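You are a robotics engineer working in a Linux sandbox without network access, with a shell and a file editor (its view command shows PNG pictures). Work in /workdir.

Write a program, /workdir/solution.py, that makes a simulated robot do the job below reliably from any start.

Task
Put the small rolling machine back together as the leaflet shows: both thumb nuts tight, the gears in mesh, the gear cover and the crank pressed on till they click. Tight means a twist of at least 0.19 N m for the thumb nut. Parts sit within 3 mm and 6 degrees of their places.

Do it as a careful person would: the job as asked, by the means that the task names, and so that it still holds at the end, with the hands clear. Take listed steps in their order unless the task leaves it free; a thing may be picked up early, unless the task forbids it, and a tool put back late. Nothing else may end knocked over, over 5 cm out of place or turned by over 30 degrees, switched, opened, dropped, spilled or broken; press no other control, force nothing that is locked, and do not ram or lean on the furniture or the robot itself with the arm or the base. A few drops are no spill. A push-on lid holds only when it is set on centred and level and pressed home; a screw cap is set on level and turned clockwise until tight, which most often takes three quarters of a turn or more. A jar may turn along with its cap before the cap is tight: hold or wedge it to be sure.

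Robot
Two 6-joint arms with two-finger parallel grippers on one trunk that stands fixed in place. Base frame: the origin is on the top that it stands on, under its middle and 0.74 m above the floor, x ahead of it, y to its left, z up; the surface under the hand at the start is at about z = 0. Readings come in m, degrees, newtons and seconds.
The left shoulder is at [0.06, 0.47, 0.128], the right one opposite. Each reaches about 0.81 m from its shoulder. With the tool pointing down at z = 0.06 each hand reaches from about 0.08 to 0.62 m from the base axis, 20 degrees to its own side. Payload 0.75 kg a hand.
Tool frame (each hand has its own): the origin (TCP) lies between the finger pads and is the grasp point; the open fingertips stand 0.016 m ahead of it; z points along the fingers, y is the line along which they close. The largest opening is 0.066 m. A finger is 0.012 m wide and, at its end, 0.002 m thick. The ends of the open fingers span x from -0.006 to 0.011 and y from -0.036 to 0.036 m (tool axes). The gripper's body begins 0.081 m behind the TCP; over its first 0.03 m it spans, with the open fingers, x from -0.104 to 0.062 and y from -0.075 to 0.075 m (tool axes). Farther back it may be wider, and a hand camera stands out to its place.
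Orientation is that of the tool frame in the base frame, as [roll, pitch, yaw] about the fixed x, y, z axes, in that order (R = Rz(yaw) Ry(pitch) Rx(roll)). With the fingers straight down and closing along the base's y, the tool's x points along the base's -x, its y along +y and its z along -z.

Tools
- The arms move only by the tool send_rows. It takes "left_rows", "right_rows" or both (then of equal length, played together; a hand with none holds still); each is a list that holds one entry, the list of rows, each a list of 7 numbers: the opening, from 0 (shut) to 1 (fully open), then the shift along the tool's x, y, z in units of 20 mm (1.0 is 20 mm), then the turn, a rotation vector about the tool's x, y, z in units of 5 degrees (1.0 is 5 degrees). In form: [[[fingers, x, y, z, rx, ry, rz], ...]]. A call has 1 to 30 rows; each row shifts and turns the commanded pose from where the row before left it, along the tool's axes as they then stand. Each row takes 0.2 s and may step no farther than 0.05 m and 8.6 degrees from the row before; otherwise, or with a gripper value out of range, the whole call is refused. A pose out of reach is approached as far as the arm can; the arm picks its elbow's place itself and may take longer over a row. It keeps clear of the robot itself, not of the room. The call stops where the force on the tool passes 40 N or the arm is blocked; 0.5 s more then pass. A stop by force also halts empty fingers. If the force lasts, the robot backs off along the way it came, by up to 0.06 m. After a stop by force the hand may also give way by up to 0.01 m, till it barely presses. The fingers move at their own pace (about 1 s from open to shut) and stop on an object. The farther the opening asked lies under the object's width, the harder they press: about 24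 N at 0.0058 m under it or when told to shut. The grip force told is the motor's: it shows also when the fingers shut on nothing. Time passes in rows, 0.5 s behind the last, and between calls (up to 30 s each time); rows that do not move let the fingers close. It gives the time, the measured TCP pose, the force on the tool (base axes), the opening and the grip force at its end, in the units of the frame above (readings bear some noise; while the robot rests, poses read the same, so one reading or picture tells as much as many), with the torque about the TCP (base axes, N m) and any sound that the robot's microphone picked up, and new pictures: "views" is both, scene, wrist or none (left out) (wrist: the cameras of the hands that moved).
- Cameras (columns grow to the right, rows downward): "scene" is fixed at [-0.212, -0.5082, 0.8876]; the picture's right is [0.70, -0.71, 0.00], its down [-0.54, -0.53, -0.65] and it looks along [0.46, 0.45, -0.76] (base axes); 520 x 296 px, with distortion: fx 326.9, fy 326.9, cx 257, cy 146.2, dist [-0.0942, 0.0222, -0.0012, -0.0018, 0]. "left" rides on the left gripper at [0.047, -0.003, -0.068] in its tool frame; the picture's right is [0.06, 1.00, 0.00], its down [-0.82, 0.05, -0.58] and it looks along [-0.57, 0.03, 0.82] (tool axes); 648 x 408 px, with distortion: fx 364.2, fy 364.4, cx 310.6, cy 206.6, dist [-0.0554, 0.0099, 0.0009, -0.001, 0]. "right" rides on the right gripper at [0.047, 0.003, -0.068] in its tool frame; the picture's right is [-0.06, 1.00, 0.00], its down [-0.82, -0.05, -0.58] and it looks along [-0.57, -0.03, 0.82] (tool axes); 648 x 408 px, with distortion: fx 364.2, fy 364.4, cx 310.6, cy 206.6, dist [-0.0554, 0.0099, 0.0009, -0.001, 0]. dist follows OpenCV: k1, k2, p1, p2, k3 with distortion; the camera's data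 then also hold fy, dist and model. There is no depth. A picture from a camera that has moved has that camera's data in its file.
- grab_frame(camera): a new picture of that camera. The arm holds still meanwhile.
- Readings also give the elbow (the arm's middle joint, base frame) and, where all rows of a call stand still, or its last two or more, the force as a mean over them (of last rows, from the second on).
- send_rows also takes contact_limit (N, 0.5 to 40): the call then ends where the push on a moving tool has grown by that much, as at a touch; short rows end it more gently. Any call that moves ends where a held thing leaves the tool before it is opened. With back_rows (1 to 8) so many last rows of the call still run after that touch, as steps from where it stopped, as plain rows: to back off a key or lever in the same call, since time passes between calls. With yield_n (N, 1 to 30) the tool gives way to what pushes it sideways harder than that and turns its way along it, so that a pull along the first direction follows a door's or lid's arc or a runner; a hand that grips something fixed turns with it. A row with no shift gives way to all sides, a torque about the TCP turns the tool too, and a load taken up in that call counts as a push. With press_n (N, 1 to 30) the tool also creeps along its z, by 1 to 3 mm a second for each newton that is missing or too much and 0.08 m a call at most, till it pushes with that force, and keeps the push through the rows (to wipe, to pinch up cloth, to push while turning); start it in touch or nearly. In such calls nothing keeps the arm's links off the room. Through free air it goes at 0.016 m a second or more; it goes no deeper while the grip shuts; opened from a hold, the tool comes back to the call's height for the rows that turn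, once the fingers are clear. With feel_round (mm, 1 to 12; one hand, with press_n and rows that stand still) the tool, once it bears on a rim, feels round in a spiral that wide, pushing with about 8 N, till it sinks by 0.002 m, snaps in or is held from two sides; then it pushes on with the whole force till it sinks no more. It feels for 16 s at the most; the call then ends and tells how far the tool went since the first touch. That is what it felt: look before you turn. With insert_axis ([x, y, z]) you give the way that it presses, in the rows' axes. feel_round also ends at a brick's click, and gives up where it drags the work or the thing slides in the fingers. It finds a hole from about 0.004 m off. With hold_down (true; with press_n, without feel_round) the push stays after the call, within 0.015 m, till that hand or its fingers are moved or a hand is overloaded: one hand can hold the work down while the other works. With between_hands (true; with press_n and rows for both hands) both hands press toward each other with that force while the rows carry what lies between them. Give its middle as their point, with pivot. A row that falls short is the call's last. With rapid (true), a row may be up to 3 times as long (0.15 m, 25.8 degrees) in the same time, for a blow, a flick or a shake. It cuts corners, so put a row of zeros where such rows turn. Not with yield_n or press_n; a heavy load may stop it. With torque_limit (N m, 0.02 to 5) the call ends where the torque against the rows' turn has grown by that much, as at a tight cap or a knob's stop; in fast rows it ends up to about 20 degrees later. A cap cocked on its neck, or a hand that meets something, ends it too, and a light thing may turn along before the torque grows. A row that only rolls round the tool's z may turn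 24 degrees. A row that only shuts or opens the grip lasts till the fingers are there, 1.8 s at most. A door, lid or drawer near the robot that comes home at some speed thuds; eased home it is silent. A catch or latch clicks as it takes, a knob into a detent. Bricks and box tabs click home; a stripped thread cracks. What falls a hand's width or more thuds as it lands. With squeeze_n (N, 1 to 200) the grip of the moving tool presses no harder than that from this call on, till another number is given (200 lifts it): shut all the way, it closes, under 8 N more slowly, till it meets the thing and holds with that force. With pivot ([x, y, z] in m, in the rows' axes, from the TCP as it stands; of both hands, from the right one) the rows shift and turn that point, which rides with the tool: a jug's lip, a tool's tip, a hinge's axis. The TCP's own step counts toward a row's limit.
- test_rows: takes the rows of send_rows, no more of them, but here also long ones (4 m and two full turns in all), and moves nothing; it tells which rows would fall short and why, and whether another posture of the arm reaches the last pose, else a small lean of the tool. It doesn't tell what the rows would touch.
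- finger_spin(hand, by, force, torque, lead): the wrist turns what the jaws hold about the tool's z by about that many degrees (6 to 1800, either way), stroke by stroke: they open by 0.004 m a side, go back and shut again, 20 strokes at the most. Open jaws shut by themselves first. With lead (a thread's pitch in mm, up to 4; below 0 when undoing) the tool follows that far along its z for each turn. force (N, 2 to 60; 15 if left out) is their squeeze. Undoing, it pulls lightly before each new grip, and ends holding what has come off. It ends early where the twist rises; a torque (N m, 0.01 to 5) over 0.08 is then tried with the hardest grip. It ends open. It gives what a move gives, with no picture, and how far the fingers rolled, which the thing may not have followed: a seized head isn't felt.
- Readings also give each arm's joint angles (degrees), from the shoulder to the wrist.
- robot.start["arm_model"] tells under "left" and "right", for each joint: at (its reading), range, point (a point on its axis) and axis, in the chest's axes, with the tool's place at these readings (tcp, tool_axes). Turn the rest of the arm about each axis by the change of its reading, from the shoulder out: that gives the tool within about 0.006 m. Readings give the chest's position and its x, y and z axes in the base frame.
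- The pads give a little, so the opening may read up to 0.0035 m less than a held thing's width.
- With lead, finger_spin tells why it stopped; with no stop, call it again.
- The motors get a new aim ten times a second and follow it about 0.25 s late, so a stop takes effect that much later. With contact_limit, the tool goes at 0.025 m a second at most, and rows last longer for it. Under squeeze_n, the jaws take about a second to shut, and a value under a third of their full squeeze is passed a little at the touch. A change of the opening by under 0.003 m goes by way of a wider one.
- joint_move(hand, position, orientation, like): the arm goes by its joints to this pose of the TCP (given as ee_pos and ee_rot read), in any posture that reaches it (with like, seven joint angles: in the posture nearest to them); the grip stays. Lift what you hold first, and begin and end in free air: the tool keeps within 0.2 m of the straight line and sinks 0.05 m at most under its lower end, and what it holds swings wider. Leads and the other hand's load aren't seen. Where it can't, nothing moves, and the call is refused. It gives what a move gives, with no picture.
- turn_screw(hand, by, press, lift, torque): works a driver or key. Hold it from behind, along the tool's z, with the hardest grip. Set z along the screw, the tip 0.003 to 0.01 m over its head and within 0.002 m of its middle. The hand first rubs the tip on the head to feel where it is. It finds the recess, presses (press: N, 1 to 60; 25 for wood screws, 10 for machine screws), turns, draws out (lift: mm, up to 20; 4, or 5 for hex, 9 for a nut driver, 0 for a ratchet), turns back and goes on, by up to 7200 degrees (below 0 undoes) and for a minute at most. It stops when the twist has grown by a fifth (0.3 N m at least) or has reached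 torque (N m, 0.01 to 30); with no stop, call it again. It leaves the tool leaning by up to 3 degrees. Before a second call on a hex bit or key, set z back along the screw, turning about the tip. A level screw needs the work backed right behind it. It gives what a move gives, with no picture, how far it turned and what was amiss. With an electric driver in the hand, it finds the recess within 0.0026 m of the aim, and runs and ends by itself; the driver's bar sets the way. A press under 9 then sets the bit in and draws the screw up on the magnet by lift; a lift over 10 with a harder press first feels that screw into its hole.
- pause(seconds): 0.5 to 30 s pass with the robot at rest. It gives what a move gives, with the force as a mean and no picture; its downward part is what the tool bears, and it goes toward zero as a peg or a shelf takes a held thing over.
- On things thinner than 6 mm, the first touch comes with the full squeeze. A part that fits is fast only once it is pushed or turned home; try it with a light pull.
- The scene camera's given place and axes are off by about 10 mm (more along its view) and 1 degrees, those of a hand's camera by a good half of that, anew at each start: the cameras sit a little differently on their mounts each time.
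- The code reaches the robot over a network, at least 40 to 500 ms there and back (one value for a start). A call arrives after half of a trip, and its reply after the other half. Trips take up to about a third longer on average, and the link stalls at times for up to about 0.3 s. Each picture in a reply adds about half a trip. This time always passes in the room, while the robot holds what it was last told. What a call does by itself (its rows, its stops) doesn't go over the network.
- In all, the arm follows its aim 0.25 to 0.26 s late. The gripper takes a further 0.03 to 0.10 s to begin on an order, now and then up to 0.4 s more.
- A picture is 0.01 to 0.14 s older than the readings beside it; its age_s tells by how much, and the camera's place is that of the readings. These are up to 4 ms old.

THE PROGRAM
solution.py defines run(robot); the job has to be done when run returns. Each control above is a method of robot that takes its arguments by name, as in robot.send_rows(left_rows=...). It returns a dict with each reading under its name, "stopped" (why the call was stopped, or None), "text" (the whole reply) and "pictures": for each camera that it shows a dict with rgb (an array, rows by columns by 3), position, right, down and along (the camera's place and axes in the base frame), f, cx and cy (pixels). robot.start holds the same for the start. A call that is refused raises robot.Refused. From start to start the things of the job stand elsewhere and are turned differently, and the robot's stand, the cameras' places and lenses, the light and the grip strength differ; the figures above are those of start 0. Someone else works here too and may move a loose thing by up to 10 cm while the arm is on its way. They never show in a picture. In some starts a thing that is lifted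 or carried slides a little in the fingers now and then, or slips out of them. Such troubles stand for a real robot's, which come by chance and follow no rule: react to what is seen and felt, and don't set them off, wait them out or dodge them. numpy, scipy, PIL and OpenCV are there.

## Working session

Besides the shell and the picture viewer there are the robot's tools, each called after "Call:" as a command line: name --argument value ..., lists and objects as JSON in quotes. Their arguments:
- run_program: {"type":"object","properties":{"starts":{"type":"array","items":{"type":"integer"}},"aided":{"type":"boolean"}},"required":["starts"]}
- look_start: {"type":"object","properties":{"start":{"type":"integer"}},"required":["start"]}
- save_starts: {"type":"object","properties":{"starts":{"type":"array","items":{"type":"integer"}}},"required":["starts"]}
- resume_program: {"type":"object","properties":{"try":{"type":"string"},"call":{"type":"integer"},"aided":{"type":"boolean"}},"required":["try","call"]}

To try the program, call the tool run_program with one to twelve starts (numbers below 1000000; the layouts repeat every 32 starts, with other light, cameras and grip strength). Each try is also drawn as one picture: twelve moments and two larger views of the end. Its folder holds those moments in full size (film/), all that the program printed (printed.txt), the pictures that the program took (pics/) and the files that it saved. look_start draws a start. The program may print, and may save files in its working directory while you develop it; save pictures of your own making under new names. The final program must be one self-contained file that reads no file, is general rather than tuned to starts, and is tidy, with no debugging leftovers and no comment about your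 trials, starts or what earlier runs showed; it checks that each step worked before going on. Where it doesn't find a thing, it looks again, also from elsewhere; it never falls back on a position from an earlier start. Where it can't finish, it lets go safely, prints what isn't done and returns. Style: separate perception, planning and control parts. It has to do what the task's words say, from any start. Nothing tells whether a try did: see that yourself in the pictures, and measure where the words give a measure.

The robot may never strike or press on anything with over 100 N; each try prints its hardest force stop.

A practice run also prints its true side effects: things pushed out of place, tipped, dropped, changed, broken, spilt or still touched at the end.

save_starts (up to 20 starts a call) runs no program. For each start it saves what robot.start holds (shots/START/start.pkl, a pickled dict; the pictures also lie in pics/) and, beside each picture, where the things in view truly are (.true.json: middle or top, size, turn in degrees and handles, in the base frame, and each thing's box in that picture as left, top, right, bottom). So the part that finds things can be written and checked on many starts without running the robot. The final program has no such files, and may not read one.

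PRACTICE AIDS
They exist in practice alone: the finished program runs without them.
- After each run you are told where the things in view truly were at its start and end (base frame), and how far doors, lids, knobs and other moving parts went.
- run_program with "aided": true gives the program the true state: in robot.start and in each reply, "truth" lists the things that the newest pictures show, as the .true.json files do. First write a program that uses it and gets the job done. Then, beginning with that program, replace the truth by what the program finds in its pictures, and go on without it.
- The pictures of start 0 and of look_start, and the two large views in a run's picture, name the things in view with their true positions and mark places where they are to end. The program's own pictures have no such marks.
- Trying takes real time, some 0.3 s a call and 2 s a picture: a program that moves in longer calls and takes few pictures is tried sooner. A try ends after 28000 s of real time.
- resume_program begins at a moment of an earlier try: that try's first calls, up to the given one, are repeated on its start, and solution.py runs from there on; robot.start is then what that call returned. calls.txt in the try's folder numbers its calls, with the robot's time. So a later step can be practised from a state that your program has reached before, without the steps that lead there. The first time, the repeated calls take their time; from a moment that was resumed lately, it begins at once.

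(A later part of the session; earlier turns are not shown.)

```bash
cd /workdir; wc -l src/*.py; cat src/e_scan.py
```

```text
   197 src/a_base.py
   245 src/b_shapes.py
   226 src/c_kit.py
   341 src/d_vision.py
   387 src/e_scan.py
    27 src/f_bench.py
   215 src/g_plan.py
   306 src/h_grasp.py
   191 src/i_arm.py
   290 src/j_crew.py
   220 src/k_fetch.py
   304 src/l_fit.py
   155 src/m_job.py
  3104 total


# ---------------------------------------------------------------------------
# Perception: finding things anywhere on the table
# ---------------------------------------------------------------------------

def sheet_of(xs, ys):
    """A grid of points on the table."""
    return np.stack(np.meshgrid(xs, ys, [0.0], indexing="ij"), -1)[:, :, 0]


class Overhead:
    """A picture's edges as they would lie on level planes, to slide outlines over."""

    CELL, LAYER, HALF, MARGIN = 1.5 * MM, 4 * MM, 190, 80

    def __init__(self, picture):
        self.picture = picture
        eye, along = picture.pose[:3, 3], picture.pose[:3, 2]
        self.grid = sheet_of(*(eye + 0.8 * eye[2] * along)[:2, None] + np.arange(-self.HALF, self.HALF) * self.CELL)
        wood, seen = (cv2.blur(image, (101, 101)) for image in picture.look_up(picture.colours["wood"], self.grid))
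        self.on_table = wood > 0.2 * seen + 0.02
        self.tone = cv2.GaussianBlur(np.sqrt(picture.light) * 255, (0, 0), 0.5)

    @lru_cache(10)
    def layer(self, level):
        points = apply(inv(self.picture.pose), self.grid + level * self.LAYER * Z).astype(np.float32)
        pixels = self.picture.project(points)
        free = cv2.erode(sample(self.picture.free, pixels), np.ones((3, 3))) > 0.99
        tone = sample(self.tone, pixels)
        gy, gx = cv2.Sobel(tone, -1, 1, 0) / 4, cv2.Sobel(tone, -1, 0, 1) / 4
        return edge_channels(gx, gy, 1.0), free

    @lru_cache(100)
    def answer(self, level, sector, signed):
        """How well each cell fits an edge whose normal lies in a sector of 15 degrees, in hundredths."""
        channels, free = self.layer(level)
        angle, first = (sector * 15 * DEG, 2) if signed else (sector * 30 * DEG, 0)
        fit = np.float32(np.cos(angle)) * channels[..., first] + np.float32(np.sin(angle)) * channels[..., first + 1]
        fit = cv2.blur(cv2.dilate(100 * fit * np.abs(fit), np.ones((3, 3))), (2, 2), anchor=(0, 0))
        return np.pad(np.where(free, fit, 25).astype(np.int16), self.MARGIN)

    def tinted(self, shape, height):
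        """The cells over which the picture has the colour of a shape."""
        mask = is_tint_of(shape, self.picture.light) & (self.picture.free > 0)
        tinted, seen = (cv2.blur(image, (13, 13)) for image in self.picture.look_up(mask, self.grid + height * Z))
        return tinted >= 0.15 * seen

    def candidates(self, shape, rest, most):
        """(score, pose) where the outline of a thing that rests like this fits best."""
        points, normals, signs = outline(shape, rest)
        middle = (points.min(0) + points.max(0)) / 2 * [1, 1, 0]
        period = shape.period if lean_of(rest) < DEG else 2 * np.pi
        n = int(period * norm((points - middle)[:, :2]).max() / (4 * MM)) + 1
        size = 2 * self.HALF
        best, turns = np.full((size, size), -9999, np.int16), np.zeros((size, size))
        for yaw in np.arange(n) * period / n:
            cells = np.rint((points - middle) @ rot(-yaw * Z) / [self.CELL, self.CELL, self.LAYER]).astype(int)
            sectors = np.rint((normals + yaw) / (15 * DEG)).astype(int) % np.where(signs, 24, 12)
            total = np.zeros((size, size), np.int16)
            for (i, j, level), sector, sign in zip(cells + [self.MARGIN, self.MARGIN, 0], sectors, signs):
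                total += self.answer(level, sector, sign != 0)[i:i + size, j:j + size]
            turns[total > best] = yaw
            best = np.maximum(best, total)
        best, found = best * self.on_table * self.tinted(shape, Thing(shape, rest).middle[2]), []
        for _ in range(most):
            i, j = np.unravel_index(best.argmax(), best.shape)
            found.append((best[i, j] / len(points) / 100, upright(self.grid[i, j], turns[i, j]) @ pose(p=-middle) @ rest))
            best[max(i - 10, 0):i + 11, max(j - 10, 0):j + 11] = 0
        return found


def outline(shape, rest, most=64):
    """Points, directions of the normals and signs of the level edges that a resting thing shows from above."""
    eye = apply(inv(rest), 5 * Z)
    points, tangents, signs = shape.edges(eye)
    hidden = sum(shape.hides(points, apply(inv(rest), [np.cos(a), np.sin(a), 2]), -0.35 * MM) for a in range(6))
    hidden[len(shape.facing(eye).points):] = 0
    keep = np.flatnonzero((np.abs(tangents @ rest[2, :3]) < 0.3) & (hidden < 2))
    keep = keep[np.unique(np.linspace(0, len(keep) - 1, most).astype(int))]
    tangents = tangents[keep] @ rest[:3, :3].T
    return apply(rest, points[keep]), np.arctan2(-tangents[:, 0], tangents[:, 1]), signs[keep]


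def silhouette(picture, things):
    """The pixels that these things cover."""
    inside = np.zeros(picture.free.shape, np.uint8)
    for thing in things:
        for solid in thing.shape.solid_corners:
            corners = apply(inv(picture.pose) @ thing.pose, solid)
            if np.all(corners[:, 2] > 0.3 * norm(corners)):
                cv2.fillConvexPoly(inside, cv2.convexHull(np.rint(picture.project(corners)).astype(np.int32)), 1)
    return inside


def stands_free(picture, thing, known):
    """Whether a thing is mostly in view, with bare wood or known things round it."""
    if picture.shows(apply(thing.pose, thing.shape.points)).mean() < 0.6:
        return False
    gap = cv2.distanceTransform(1 - silhouette(picture, [thing]), cv2.DIST_L2, 3)
    gap *= norm(thing.middle - picture.pose[:3, 3]) / picture.focal[0]
    band = (gap > 4 * MM) & (gap < 12 * MM) & (silhouette(picture, known) == 0)
    return picture.colours["wood"][band].sum() >= 0.35 * picture.free[band].sum()


def is_tint_of(shape, light):
    """Which of these colours a shape may have."""
    red, green, blue = np.moveaxis(np.log(light + 1e-3), -1, 0)
    tints = red - green, blue - green, green - np.log(0.25)
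    return np.all([(low < tint) & (tint < high) for tint, (low, high) in zip(tints, TINTS.get(shape, [(-9, 9)]))], 0)


def has_its_tint(picture, thing):
    inside = silhouette(picture, [thing]) * picture.free > 0
    return inside.any() and is_tint_of(thing.shape, np.median(picture.light[inside], 0))


def is_new(thing, known):
    """Whether a thing takes other room than the known things do."""
    skin = thing.skin[::3]
    return all(np.mean(other.distance(skin) < 1.5 * MM) < 0.5 for other in known)


def is_borne(thing, known):
    """Whether a thing rests on the table or on a known thing."""
    lowest = thing.heights[0]
    return abs(lowest) < 8 * MM or lowest > 0 and any(other.distance(thing.skin).min() < 7 * MM for other in known)


def on_top(thing, way, known):
    """A thing raised along a way until it is out of the known things; None if that is far."""
    sight, skin = way / way[2], thing.skin[::3]
    known = [other for other in known if other.distance(skin).min() < 0.03]
    for height in np.arange(0, 0.045, 2 * MM):
        if all(np.mean(other.distance(skin + height * sight) < -MM) < 0.03 for other in known):
            return Thing(thing.shape, pose(p=height * sight) @ thing.pose)
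    return None


def rest_spread(shape, T, across, up=1.5, lean=0.4, turn=3):
    """The spread of a resting thing whose place is known to so many mm."""
    thing = Thing(shape, T)
    turn = 0 if shape.period == 0 and lean_of(T) < DEG else 8 if shape is GEAR else turn
    return spread_about(inv(T) @ pose(p=[*thing.middle[:2], thing.heights[0]]), across, across, up, lean, lean, turn)


def loose_spread(thing, eye):
    """The spread of a thing whose outline was matched as if on the table; it may lie on another, or lean on it."""
    sight = unit(eye - thing.middle)
    across = unit(np.cross(sight, X))
    pivot = inv(thing.pose) @ pose(np.c_[across, np.cross(sight, across), sight], thing.middle)
    turn = 3 + 4 * MM / thing.shape.size / DEG
    return spread_about(pivot, 2.5, 2.5, 9, turn + 3, turn + 3, turn)


def sightings(overhead, shape, rest, spread_of, known=(), least=0.62):
    """Fits of the things of one shape that a picture seems to show, apart from known things."""
    picture, fits = overhead.picture, []
    for score, T in overhead.candidates(shape, rest, 3 if shape.corners.max() > 0.03 else 6):
        near = [other for other in known if other.distance(T[:3, 3]) < 0.25]
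        thing = on_top(Thing(shape, T), picture.pose[:3, 3] - T[:3, 3], near) if score > 0.3 else None
        if thing is None or not stands_free(picture, thing, near):
            continue
        fit = locate(picture, shape, thing.pose, spread_of(thing), near)
        thing.pose = fit.pose
        if fit.support > least and is_new(thing, near) and has_its_tint(picture, thing):
            fits.append(fit)
    return fits


class Search:
    """Gathers the sightings of the parts as they are laid out from many pictures and weighs them."""

    SURE, LIKELY = 0.55, 0.12

    def __init__(self):
        self.hunches = []

    def add(self, picture):
        overhead, sure = Overhead(picture), self.found(self.SURE)
        for shape in self.missing(self.SURE):
            for fit in sightings(overhead, shape, laid_out(shape), lambda thing: rest_spread(shape, thing.pose, 2.5), sure):
                thing, merit = Thing(shape, flat(fit.pose) @ laid_out(shape)), fit.support - 0.6
                if abs((fit.pose - thing.pose)[2, 3]) < 6 * MM:
                    self.hunches.append((thing, merit, merit / norm(thing.middle - picture.pose[:3, 3]) ** 2))

    def found(self, least=LIKELY):
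        """The things that were seen well enough, no two in one place and no more than there are."""
        def total(thing):
            return sum(merit for other, merit, _ in self.hunches
                       if other.shape is thing.shape and norm(other.middle - thing.middle) < 15 * MM)

        chosen = []
        for thing, _, quality in sorted(self.hunches, key=lambda hunch: (-round(total(hunch[0]), 6), -hunch[2])):
            room = sum(other.shape is thing.shape for other in chosen) < LOOSE[thing.shape]
            if room and total(thing) >= least and all(other.distance(thing.middle) > 5 * MM for other in chosen):
                chosen.append(thing)
        return chosen

    def missing(self, least=LIKELY):
        shapes = [thing.shape for thing in self.found(least)]
        return [shape for shape, count in LOOSE.items() if shapes.count(shape) < count]


def column_map(pictures, shape, grid, known=()):
    """For each cell of a grid, how much of the column over it has the colour of a wiper or a tube."""
    hits, seen = 0, 3
    for picture in pictures:
        alike = silhouette(picture, [thing for thing in known if thing.shape in (shape, MAST, FOOT)])
        mask = picture.colours["blue" if shape is WIPER else "black"] & (cv2.dilate(alike, np.ones((7, 7))) == 0)
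        for z in (0.035, 0.06, 0.085, 0.108):
            hit, shown = picture.look_up(mask, grid + z * Z)
            hits, seen = hits + hit, seen + shown
    return hits / seen


def standing(pictures, shape, near, known):
    """Poses in which a wiper or a tube may stand on end within 0.2 m of a place."""
    if shape in (WIPER, TUBE):
        grid = sheet_of(*near[:2, None] + np.arange(-80, 81) * 2.5 * MM)
        columns = cv2.blur(column_map(pictures, shape, grid, known), (2, 2))
        for _ in range(2):
            place = grid.reshape(-1, 3)[columns.argmax()]
            if columns.max() > 0.2:
                yield from (upright(place, yaw) for yaw in np.arange(0, shape.period or 1, 30 * DEG))
            columns *= norm(grid - place) > 18 * MM


def turned(thing):
    """Poses in which a thing rests at the same place, but another way up or round."""
    centre, heading = thing.shape.skin.mean(0), yaw_to(thing.pose[:, 2])
    for rest in resting(thing.shape):
        for yaw in np.arange(0, 2 * np.pi if lean_of(rest) > DEG else thing.shape.period or 1, 30 * DEG):
            T = upright((0, 0, 0), heading + yaw) @ rest
            yield pose(p=(apply(thing.pose, centre) - apply(T, centre)) * [1, 1, 0]) @ T


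def resting_fits(picture, shape, guesses, known):
    """Fits of a thing that rests level, on the table or on a known thing, at about these poses."""
    things = [on_top(Thing(shape, T), Z, known) for T in guesses]
    return [locate(picture, shape, thing.pose, rest_spread(shape, thing.pose, 5, 2, 1.5, 10), known)
            for thing in things if thing]


def hunches(picture, shape, known):
    """Fits of what in a picture may be a lost thing, which can lie any way up."""
    overhead, eye = Overhead(picture), picture.pose[:3, 3]
    fits = [fit for rest in resting(shape)
            for fit in sightings(overhead, shape, rest, lambda thing: loose_spread(thing, eye), known, 0.4)]
    ends = resting_fits(picture, shape, standing([picture], shape, overhead.grid.mean((0, 1)), known), known)
    return fits + [fit for fit in ends if fit.support > 0.4 and is_new(Thing(shape, fit.pose), known)]


def identify(pictures, thing, known):
    """(support, pose) of what fits all the pictures best, at about the place of a hunch."""
    shape, known = thing.shape, [other for other in known if other.distance(thing.middle) < 0.3]
    slack = spread_about(shape.bounds.mean(0), 0.7, 0.7, 0.7, 0.7, 0.7, 0.7)

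    def confirm(fit):
        chain = [fit]
        for picture in pictures * 2:
            spread = np.linalg.cholesky(4 * chain[-1].spread @ chain[-1].spread.T + slack @ slack.T)
            chain.append(locate(picture, shape, chain[-1].pose, spread, known))
        seen = [fit for fit in chain[-len(pictures):] if fit.count > 15]
        found = Thing(shape, chain[-1].pose)
        if len(seen) < 2 or not is_new(found, known) or not is_borne(found, known) \
                or sum(has_its_tint(picture, found) for picture in pictures) < len(seen) / 2:
            return -np.inf, 0, fit.pose
        return sum(fit.evidence for fit in seen), np.mean([fit.support for fit in seen]), seen[-1].pose

    def best_of(fits, most):
        return [confirm(fit) for fit in sorted(fits, key=lambda fit: -fit.evidence)[:most]]

    results = [(-np.inf, 0, thing.pose)]
    for picture in pictures:
        results += best_of([fit for fit in hunches(picture, shape, known)
                            if norm(Thing(shape, fit.pose).middle - thing.middle) < 0.03 + shape.size / 2], 3)
    guesses = list(turned(Thing(shape, max(results, key=lambda result: result[0])[2])))
    guesses += standing(pictures, shape, thing.middle, known)
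    for picture in pictures:
        results += best_of(resting_fits(picture, shape, guesses, known), 3)
    return max(results, key=lambda result: result[0])[1:]


def rack_guesses(pictures, racked):
    """Likely poses of the rack, from where blue wipers and black tubes stand."""
    cell, margin = 3 * MM, 30
    grid = sheet_of(np.arange(-0.1, 0.65, cell), np.arange(-0.3, 0.7, cell))
    columns = {shape: np.pad(cv2.dilate(column_map(pictures, shape, grid), np.ones((3, 3))), margin)
               for shape in (WIPER, TUBE)}
    guesses = []
    for yaw in np.arange(0, 360, 2) * DEG:
        total = 0
        for shape, place in racked:
            if shape in columns:
                i, j = np.rint(rot(yaw * Z) @ place * MM / cell).astype(int)[:2] + margin
                total = total + columns[shape][i:i + grid.shape[0], j:j + grid.shape[1]] * (1 + (shape is WIPER))
        guesses.append((np.max(total), upright(grid.reshape(-1, 3)[np.argmax(total)], yaw)))
    chosen = []
    for _, T in sorted(guesses, key=lambda guess: -guess[0]):
        if all(abs(wrap(yaw_of(T) - yaw_of(other))) > 20 * DEG for other in chosen):
            chosen.append(T)
    return chosen[:3]


class TableMap:
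    """Where the pictures have shown bare table, and what follows for wall, leaflets and clutter."""

    CELL = 4 * MM
    XS, YS = np.arange(-0.2, 0.8, CELL), np.arange(-0.8, 0.8, CELL)
    NEAREST_LEAFLET, NEAREST_WALL = 0.41, 0.57

    def __init__(self):
        self.grid = sheet_of(self.XS, self.YS)
        self.wood, self.seen = np.zeros((2,) + self.grid.shape[:2])

    def add(self, picture, things):
        wood, seen = picture.look_up(picture.colours["wood"], self.grid)
        eye = picture.pose[:3, 3]
        seen *= norm(self.grid - eye) < 0.52
        cells = seen > 0
        for thing in things:
            seen[cells] *= ~thing.hides(self.grid[cells], eye)
        self.wood += wood * seen
        self.seen += seen

    def covered(self, things, margin):
        """The cells under things or within a margin of them."""
        image = np.zeros(self.wood.shape, np.uint8)
        for thing in things:
            cells = (apply(thing.pose, thing.shape.corners)[:, 1::-1] - [self.YS[0], self.XS[0]]) / self.CELL
            cv2.fillConvexPoly(image, cv2.convexHull(np.rint(cells).astype(np.int32)), 1)
        return cv2.distanceTransform(1 - image, cv2.DIST_L2, 3) * self.CELL <= margin

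    def clear(self, things):
        """Count the places of these things as table: they are allowed for as things."""
        cells = self.covered(things, 16 * MM)
        self.wood[cells] = self.seen[cells] = 1

    @property
    def bare(self):
        return self.wood > 0.4 * self.seen + 0.3

    @property
    def strange(self):
        """The cells that were seen to hold something other than the kit."""
        return cv2.erode(((self.seen > 0.5) & ~self.bare).astype(np.uint8), np.ones((2, 2))) > 0

    def read(self, image, points):
        """The values of an image of the cells under points."""
        return sample(np.float32(image), (points[..., 1::-1] - [self.YS[0], self.XS[0]]) / self.CELL)

    def wall(self):
        """How far to the left the table is known to reach."""
        bare = cv2.morphologyEx(self.bare.astype(np.uint8), cv2.MORPH_OPEN, np.ones((5, 5)))
        rows = bare[(self.XS > 0.15) & (self.XS < 0.6)].sum(0) >= 15
        return max(self.NEAREST_WALL, self.YS[rows].max(initial=0))

    def leaflet_front(self):
        """For each y, the x at which a leaflet may begin."""
        bare = cv2.morphologyEx(self.bare.astype(np.uint8), cv2.MORPH_OPEN, np.ones((5, 5)))
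        bare[self.XS < self.NEAREST_LEAFLET] = 1
        blocked = cv2.dilate(bare, np.ones((12, 1)), anchor=(0, 0)) == 0
        blocked[-1] = True
        return self.XS[blocked.argmax(0)]

    def obstacles(self):
        """Points on the leaning leaflets, and over whatever else is not bare table."""
        front = self.leaflet_front()
        foot = np.c_[cv2.erode(front[None], np.ones((1, 3)))[0], self.YS, 0 * front][::3]
        behind = np.maximum(np.roll(foot[:, 0], 1), np.roll(foot[:, 0], -1)) - foot[:, 0]
        leaflets = []
        for z in np.linspace(0, LEAFLET_HEIGHT, 15):
            # A leaflet stands like a tent; its open ends lie where the front jumps back.
            depths = np.arange(0.02, 2 * LEAFLET_LEAN * (LEAFLET_HEIGHT - z), 0.02)
            face = foot + z * np.array([LEAFLET_LEAN, 0, 1])
            leaflets += [face] + [face[behind > 0.05] + depth * X for depth in depths]
        strange = self.strange & (self.XS[:, None] < front - 0.01) & (self.XS[:, None] > 0.0) & (self.YS < -0.25)
        low = self.grid[::2, ::2][strange[::2, ::2]]
        far = sheet_of(np.arange(0.17, 0.45, 0.025), np.arange(-0.8, -0.42, 0.025)).reshape(-1, 3)
        return np.vstack(leaflets + [low + z * Z for z in (0.015, 0.04)] + [far + z * Z for z in (0.07, 0.115)])

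    def room(self, things):
        """A function that tells how much bare table there is round the places under points."""
        free = (self.bare & ~self.covered(things, 0)).astype(np.uint8)
        room = cv2.distanceTransform(cv2.morphologyEx(free, cv2.MORPH_CLOSE, np.ones((2, 2))), cv2.DIST_L2, 3)
        return lambda points: self.CELL * self.read(room, points)
```

```bash
cd /workdir; cat src/i_arm.py
```

```text
# ---------------------------------------------------------------------------
# Control: one arm
# ---------------------------------------------------------------------------

FULL_OPENING = 0.066


class Dropped(Exception):
    """A part has left the fingers."""

    def __init__(self, part):
        super().__init__("the %s slipped out of the fingers" % part.shape.name)
        self.part = part


class Arm:
    """Moves an arm by its joints, allowing for their friction, and takes its pictures."""

    PLAY = np.array([0.35, 0.48, 0.41, 0.16, 0.12, 0.33]) * DEG
    STILL = np.array([0.1, 0.1, 0.13, 0.1, 0.1, 0.15]) * DEG

    def __init__(self, robot, side):
        self.robot, self.side = robot, side
        shoulder = np.add(robot.start["chest position"], robot.start["arm_model"][side]["point"][1])
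        self.chain = Chain(side, shoulder)
        self.read(robot.start)
        self.mount = inv(self.chain.forward(self.q)) @ Picture(robot.start["pictures"][side]).pose
        self.aim, self.aim_known, self.drift, self.grip = self.q, False, np.zeros(6), 1.0
        self.load, self.pinch, self.last_picture, self.latched = None, None, None, False

    def read(self, reply):
        self.reply = reply
        R = Rotation.from_euler("xyz", reply[self.side + "_ee_rot"], degrees=True).as_matrix()
        rough = np.delete(reply[self.side + "_joint angles"], 2) * DEG
        q = self.chain.inverse(pose(R, reply[self.side + "_ee_pos"]))
        self.q = q if q is not None and np.abs(q - rough).max() < DEG else rough
        self.opening = reply[self.side + "_opening"]
        self.force = np.array(reply[self.side + "_contact_force"])
        self.torque = np.array(reply[self.side + "_wrist_torque"])

    @property
    def tool(self):
        return self.chain.true_pose(self.q)

    @property
    def held(self):
        """The load where it is now."""
        return Thing(self.load.shape, self.tool @ self.load.pose)

    @property
    def bears(self):
        """Whether the hand or its load presses on something below."""
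        return self.force[2] > 9

    def bias(self, q):
        """How far a joint's aim must lie from it to bear the arm's weight."""
        upper, _, hand = self.chain.levers(q)
        prior = [0, -0.68 - 0.5 * upper - 0.4 * hand, -0.47 - 0.7 * upper + 0.6 * hand, 0, 0.2 * upper - hand, 0]
        return np.array(prior) * DEG + self.drift

    def take_aim(self, aim):
        """Give the arm an aim outright, so that the rows go on from a known one; tells whether it took it."""
        T = self.chain.forward(aim)
        angles = Rotation.from_matrix(T[:3, :3]).as_euler("xyz", degrees=True)
        try:
            self.read(self.robot.joint_move(hand=self.side, position=T[:3, 3].tolist(), orientation=angles.tolist(),
                                            like=list(self.reply[self.side + "_joint angles"])))
        except self.robot.Refused:
            return False
        self.aim, self.aim_known, self.drift = aim, True, np.zeros(6)
        return True

    def draw_in(self):
        """Take a first aim, a little up and with the elbow well bent."""
        here = self.chain.forward(self.q)
        for back in (0.0, 0.03, 0.06, 0.09, 0.12):
            inward = unit((self.chain.shoulder - here[:3, 3]) * [1, 1, 0])
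            aim = self.chain.inverse(pose(p=0.025 * Z + back * inward) @ here)
            if aim is not None and aim[2] > 45 * DEG and self.take_aim(aim):
                return

    def rows_along(self, aims, pace):
        rows, last = [], self.aim
        for q in aims:
            n = 1
            while True:
                poses = [self.chain.forward(last + (q - last) * i / n) for i in range(n + 1)]
                steps = np.array([untwist(inv(A) @ B) for A, B in zip(poses, poses[1:])])
                excess = max(norm(steps[:, :3]).max() / pace, norm(steps[:, 3:]).max() / (8.3 * DEG))
                if excess <= 1:
                    break
                n = max(n + 1, int(n * excess))
            for i, step in enumerate(steps):
                row = np.r_[self.grip, step[:3] / 0.02, step[3:] / (5 * DEG)]
                rows.append((row.tolist(), last + (q - last) * (i + 1) / n))
            last = q
        return rows

    def send(self, aims, pace=0.04, **options):
        """Send the joints through these aims; tells why the arm stopped, if it did."""
        rows = self.rows_along(aims, pace)
        for first in range(0, len(rows), 30):
            batch = rows[first:first + 30]
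            self.read(self.robot.send_rows(**{self.side + "_rows": [[row for row, _ in batch]]}, **options))
            stopped = self.reply["stopped"] or ("out of reach" if "out of reach" in self.reply["text"] else None)
            self.aim, self.aim_known = (self.q, False) if stopped else (batch[-1][1], self.aim_known)
            for sound in re.findall(r"\b(?:snap|click|pop)\b", self.reply["text"]):
                self.latched = sound != "pop"
            if self.load and self.opening < 0.4 * self.pinch.width * MM:
                part, self.load = self.held, None
                raise Dropped(part)
            if stopped:
                return stopped
        return None

    def follow(self, path, free=True, **options):
        """Go through joint readings, with the aim ahead of each joint by its friction."""
        aims, last, sense = [], self.q, np.zeros(6)
        for q in path:
            moves = np.abs(q - last) > self.STILL
            sense = np.where(moves, np.sign(q - last), sense)
            aims.append(q + self.bias(q) + sense * self.PLAY)
            last = np.where(moves, q, last)
        stopped = self.send(aims + aims[-1:], **options)
        if free and not stopped:
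            lead = self.aim - self.q - self.bias(self.q)
            expected = np.where(sense != 0, sense * self.PLAY, np.clip(lead, -self.PLAY, self.PLAY))
            self.drift = np.clip(self.drift + 0.55 * (lead - expected), -2.5 * DEG, 2.5 * DEG)
        return stopped

    def joints_for(self, T):
        q = self.chain.joints_for(T)
        if q is None:
            raise Trouble("a pose is out of reach")
        return q

    def move(self, T, pace=0.012, **options):
        """Move the tool straight to a pose."""
        A = self.tool
        n = int(max(norm(T[:3, 3] - A[:3, 3]) / (0.8 * pace), norm(untwist(inv(A) @ T)[3:]) / (6 * DEG))) + 1
        return self.follow([self.joints_for(blend(A, T, (i + 1) / n)) for i in range(n)], **options)

    def settle(self, T, across=0.9 * MM, up=1.0 * MM, turn=0.6 * DEG, point=(0, 0, 0), tries=6, free=True):
        """Repeat a move until a point of the tool is near enough; the demand eases with each try."""
        for n in range(tries):
            miss, ease = apply(T, point) - apply(self.tool, point), 1 + 0.12 * n
            near = norm(miss[:2]) < across * ease and abs(miss[2]) < up * ease
            if near and norm(untwist(inv(T) @ self.tool)[3:]) < turn * ease or self.bears and miss[2] < 0:
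                break
            self.follow([self.joints_for(T)], free)

    def set_fingers(self, opening, **options):
        self.grip = float(np.clip(opening / FULL_OPENING, 0, 1))
        self.send([self.aim] * 2, **options)

    def let_go(self):
        """Open the fingers a little; gives the load as it was left."""
        part, self.load = self.held, None
        self.set_fingers(self.opening + RELEASE)
        return part

    def see_load(self, picture, others=(), fresh=False):
        """Find how the load sits in the fingers now."""
        shape, place = self.load.shape, self.load.pose
        axis = place[:3, 2 if abs(place[1, 2]) < 0.7 else 0]
        closing = unit(Y - axis[1] * axis)
        pinch = inv(place) @ pose(np.c_[np.cross(closing, axis), closing, axis], PAD)
        turn = 3 if shape in (GEAR, CRANK) else 0.5
        if shape is WIPER:
            picture.uncover(apply(self.held.pose, shape.corners[shape.corners[:, 2] > 0]))
        tight = (1, 0.3, 1, 0.4, 0.7, turn) if fresh else (0.4, 0.1, 0.5, 0.1, 0.2, turn / 3)
        fit = track(picture, shape, self.tool @ place, spread_about(pinch, *tight),
                    spread_about(pinch, 2, 0.3, 3, 0.4, 3, turn), others)
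        if fit.support > 0.45:
            self.load.pose = inv(self.tool) @ fit.pose
        return fit.support > 0.45

    def picture(self):
        self.send([self.aim], views="wrist")
        picture = self.last_picture = Picture(self.reply["pictures"][self.side])
        picture.pose, picture.joints = self.tool @ self.mount, self.q
        picture.mask_fingers(self.mount, self.opening)
        return picture

    def preview(self, q):
        """The last picture's frame, moved to where the camera stands at these joints."""
        picture = copy.copy(self.last_picture)
        picture.pose = self.chain.true_pose(q) @ self.mount
        return picture
```

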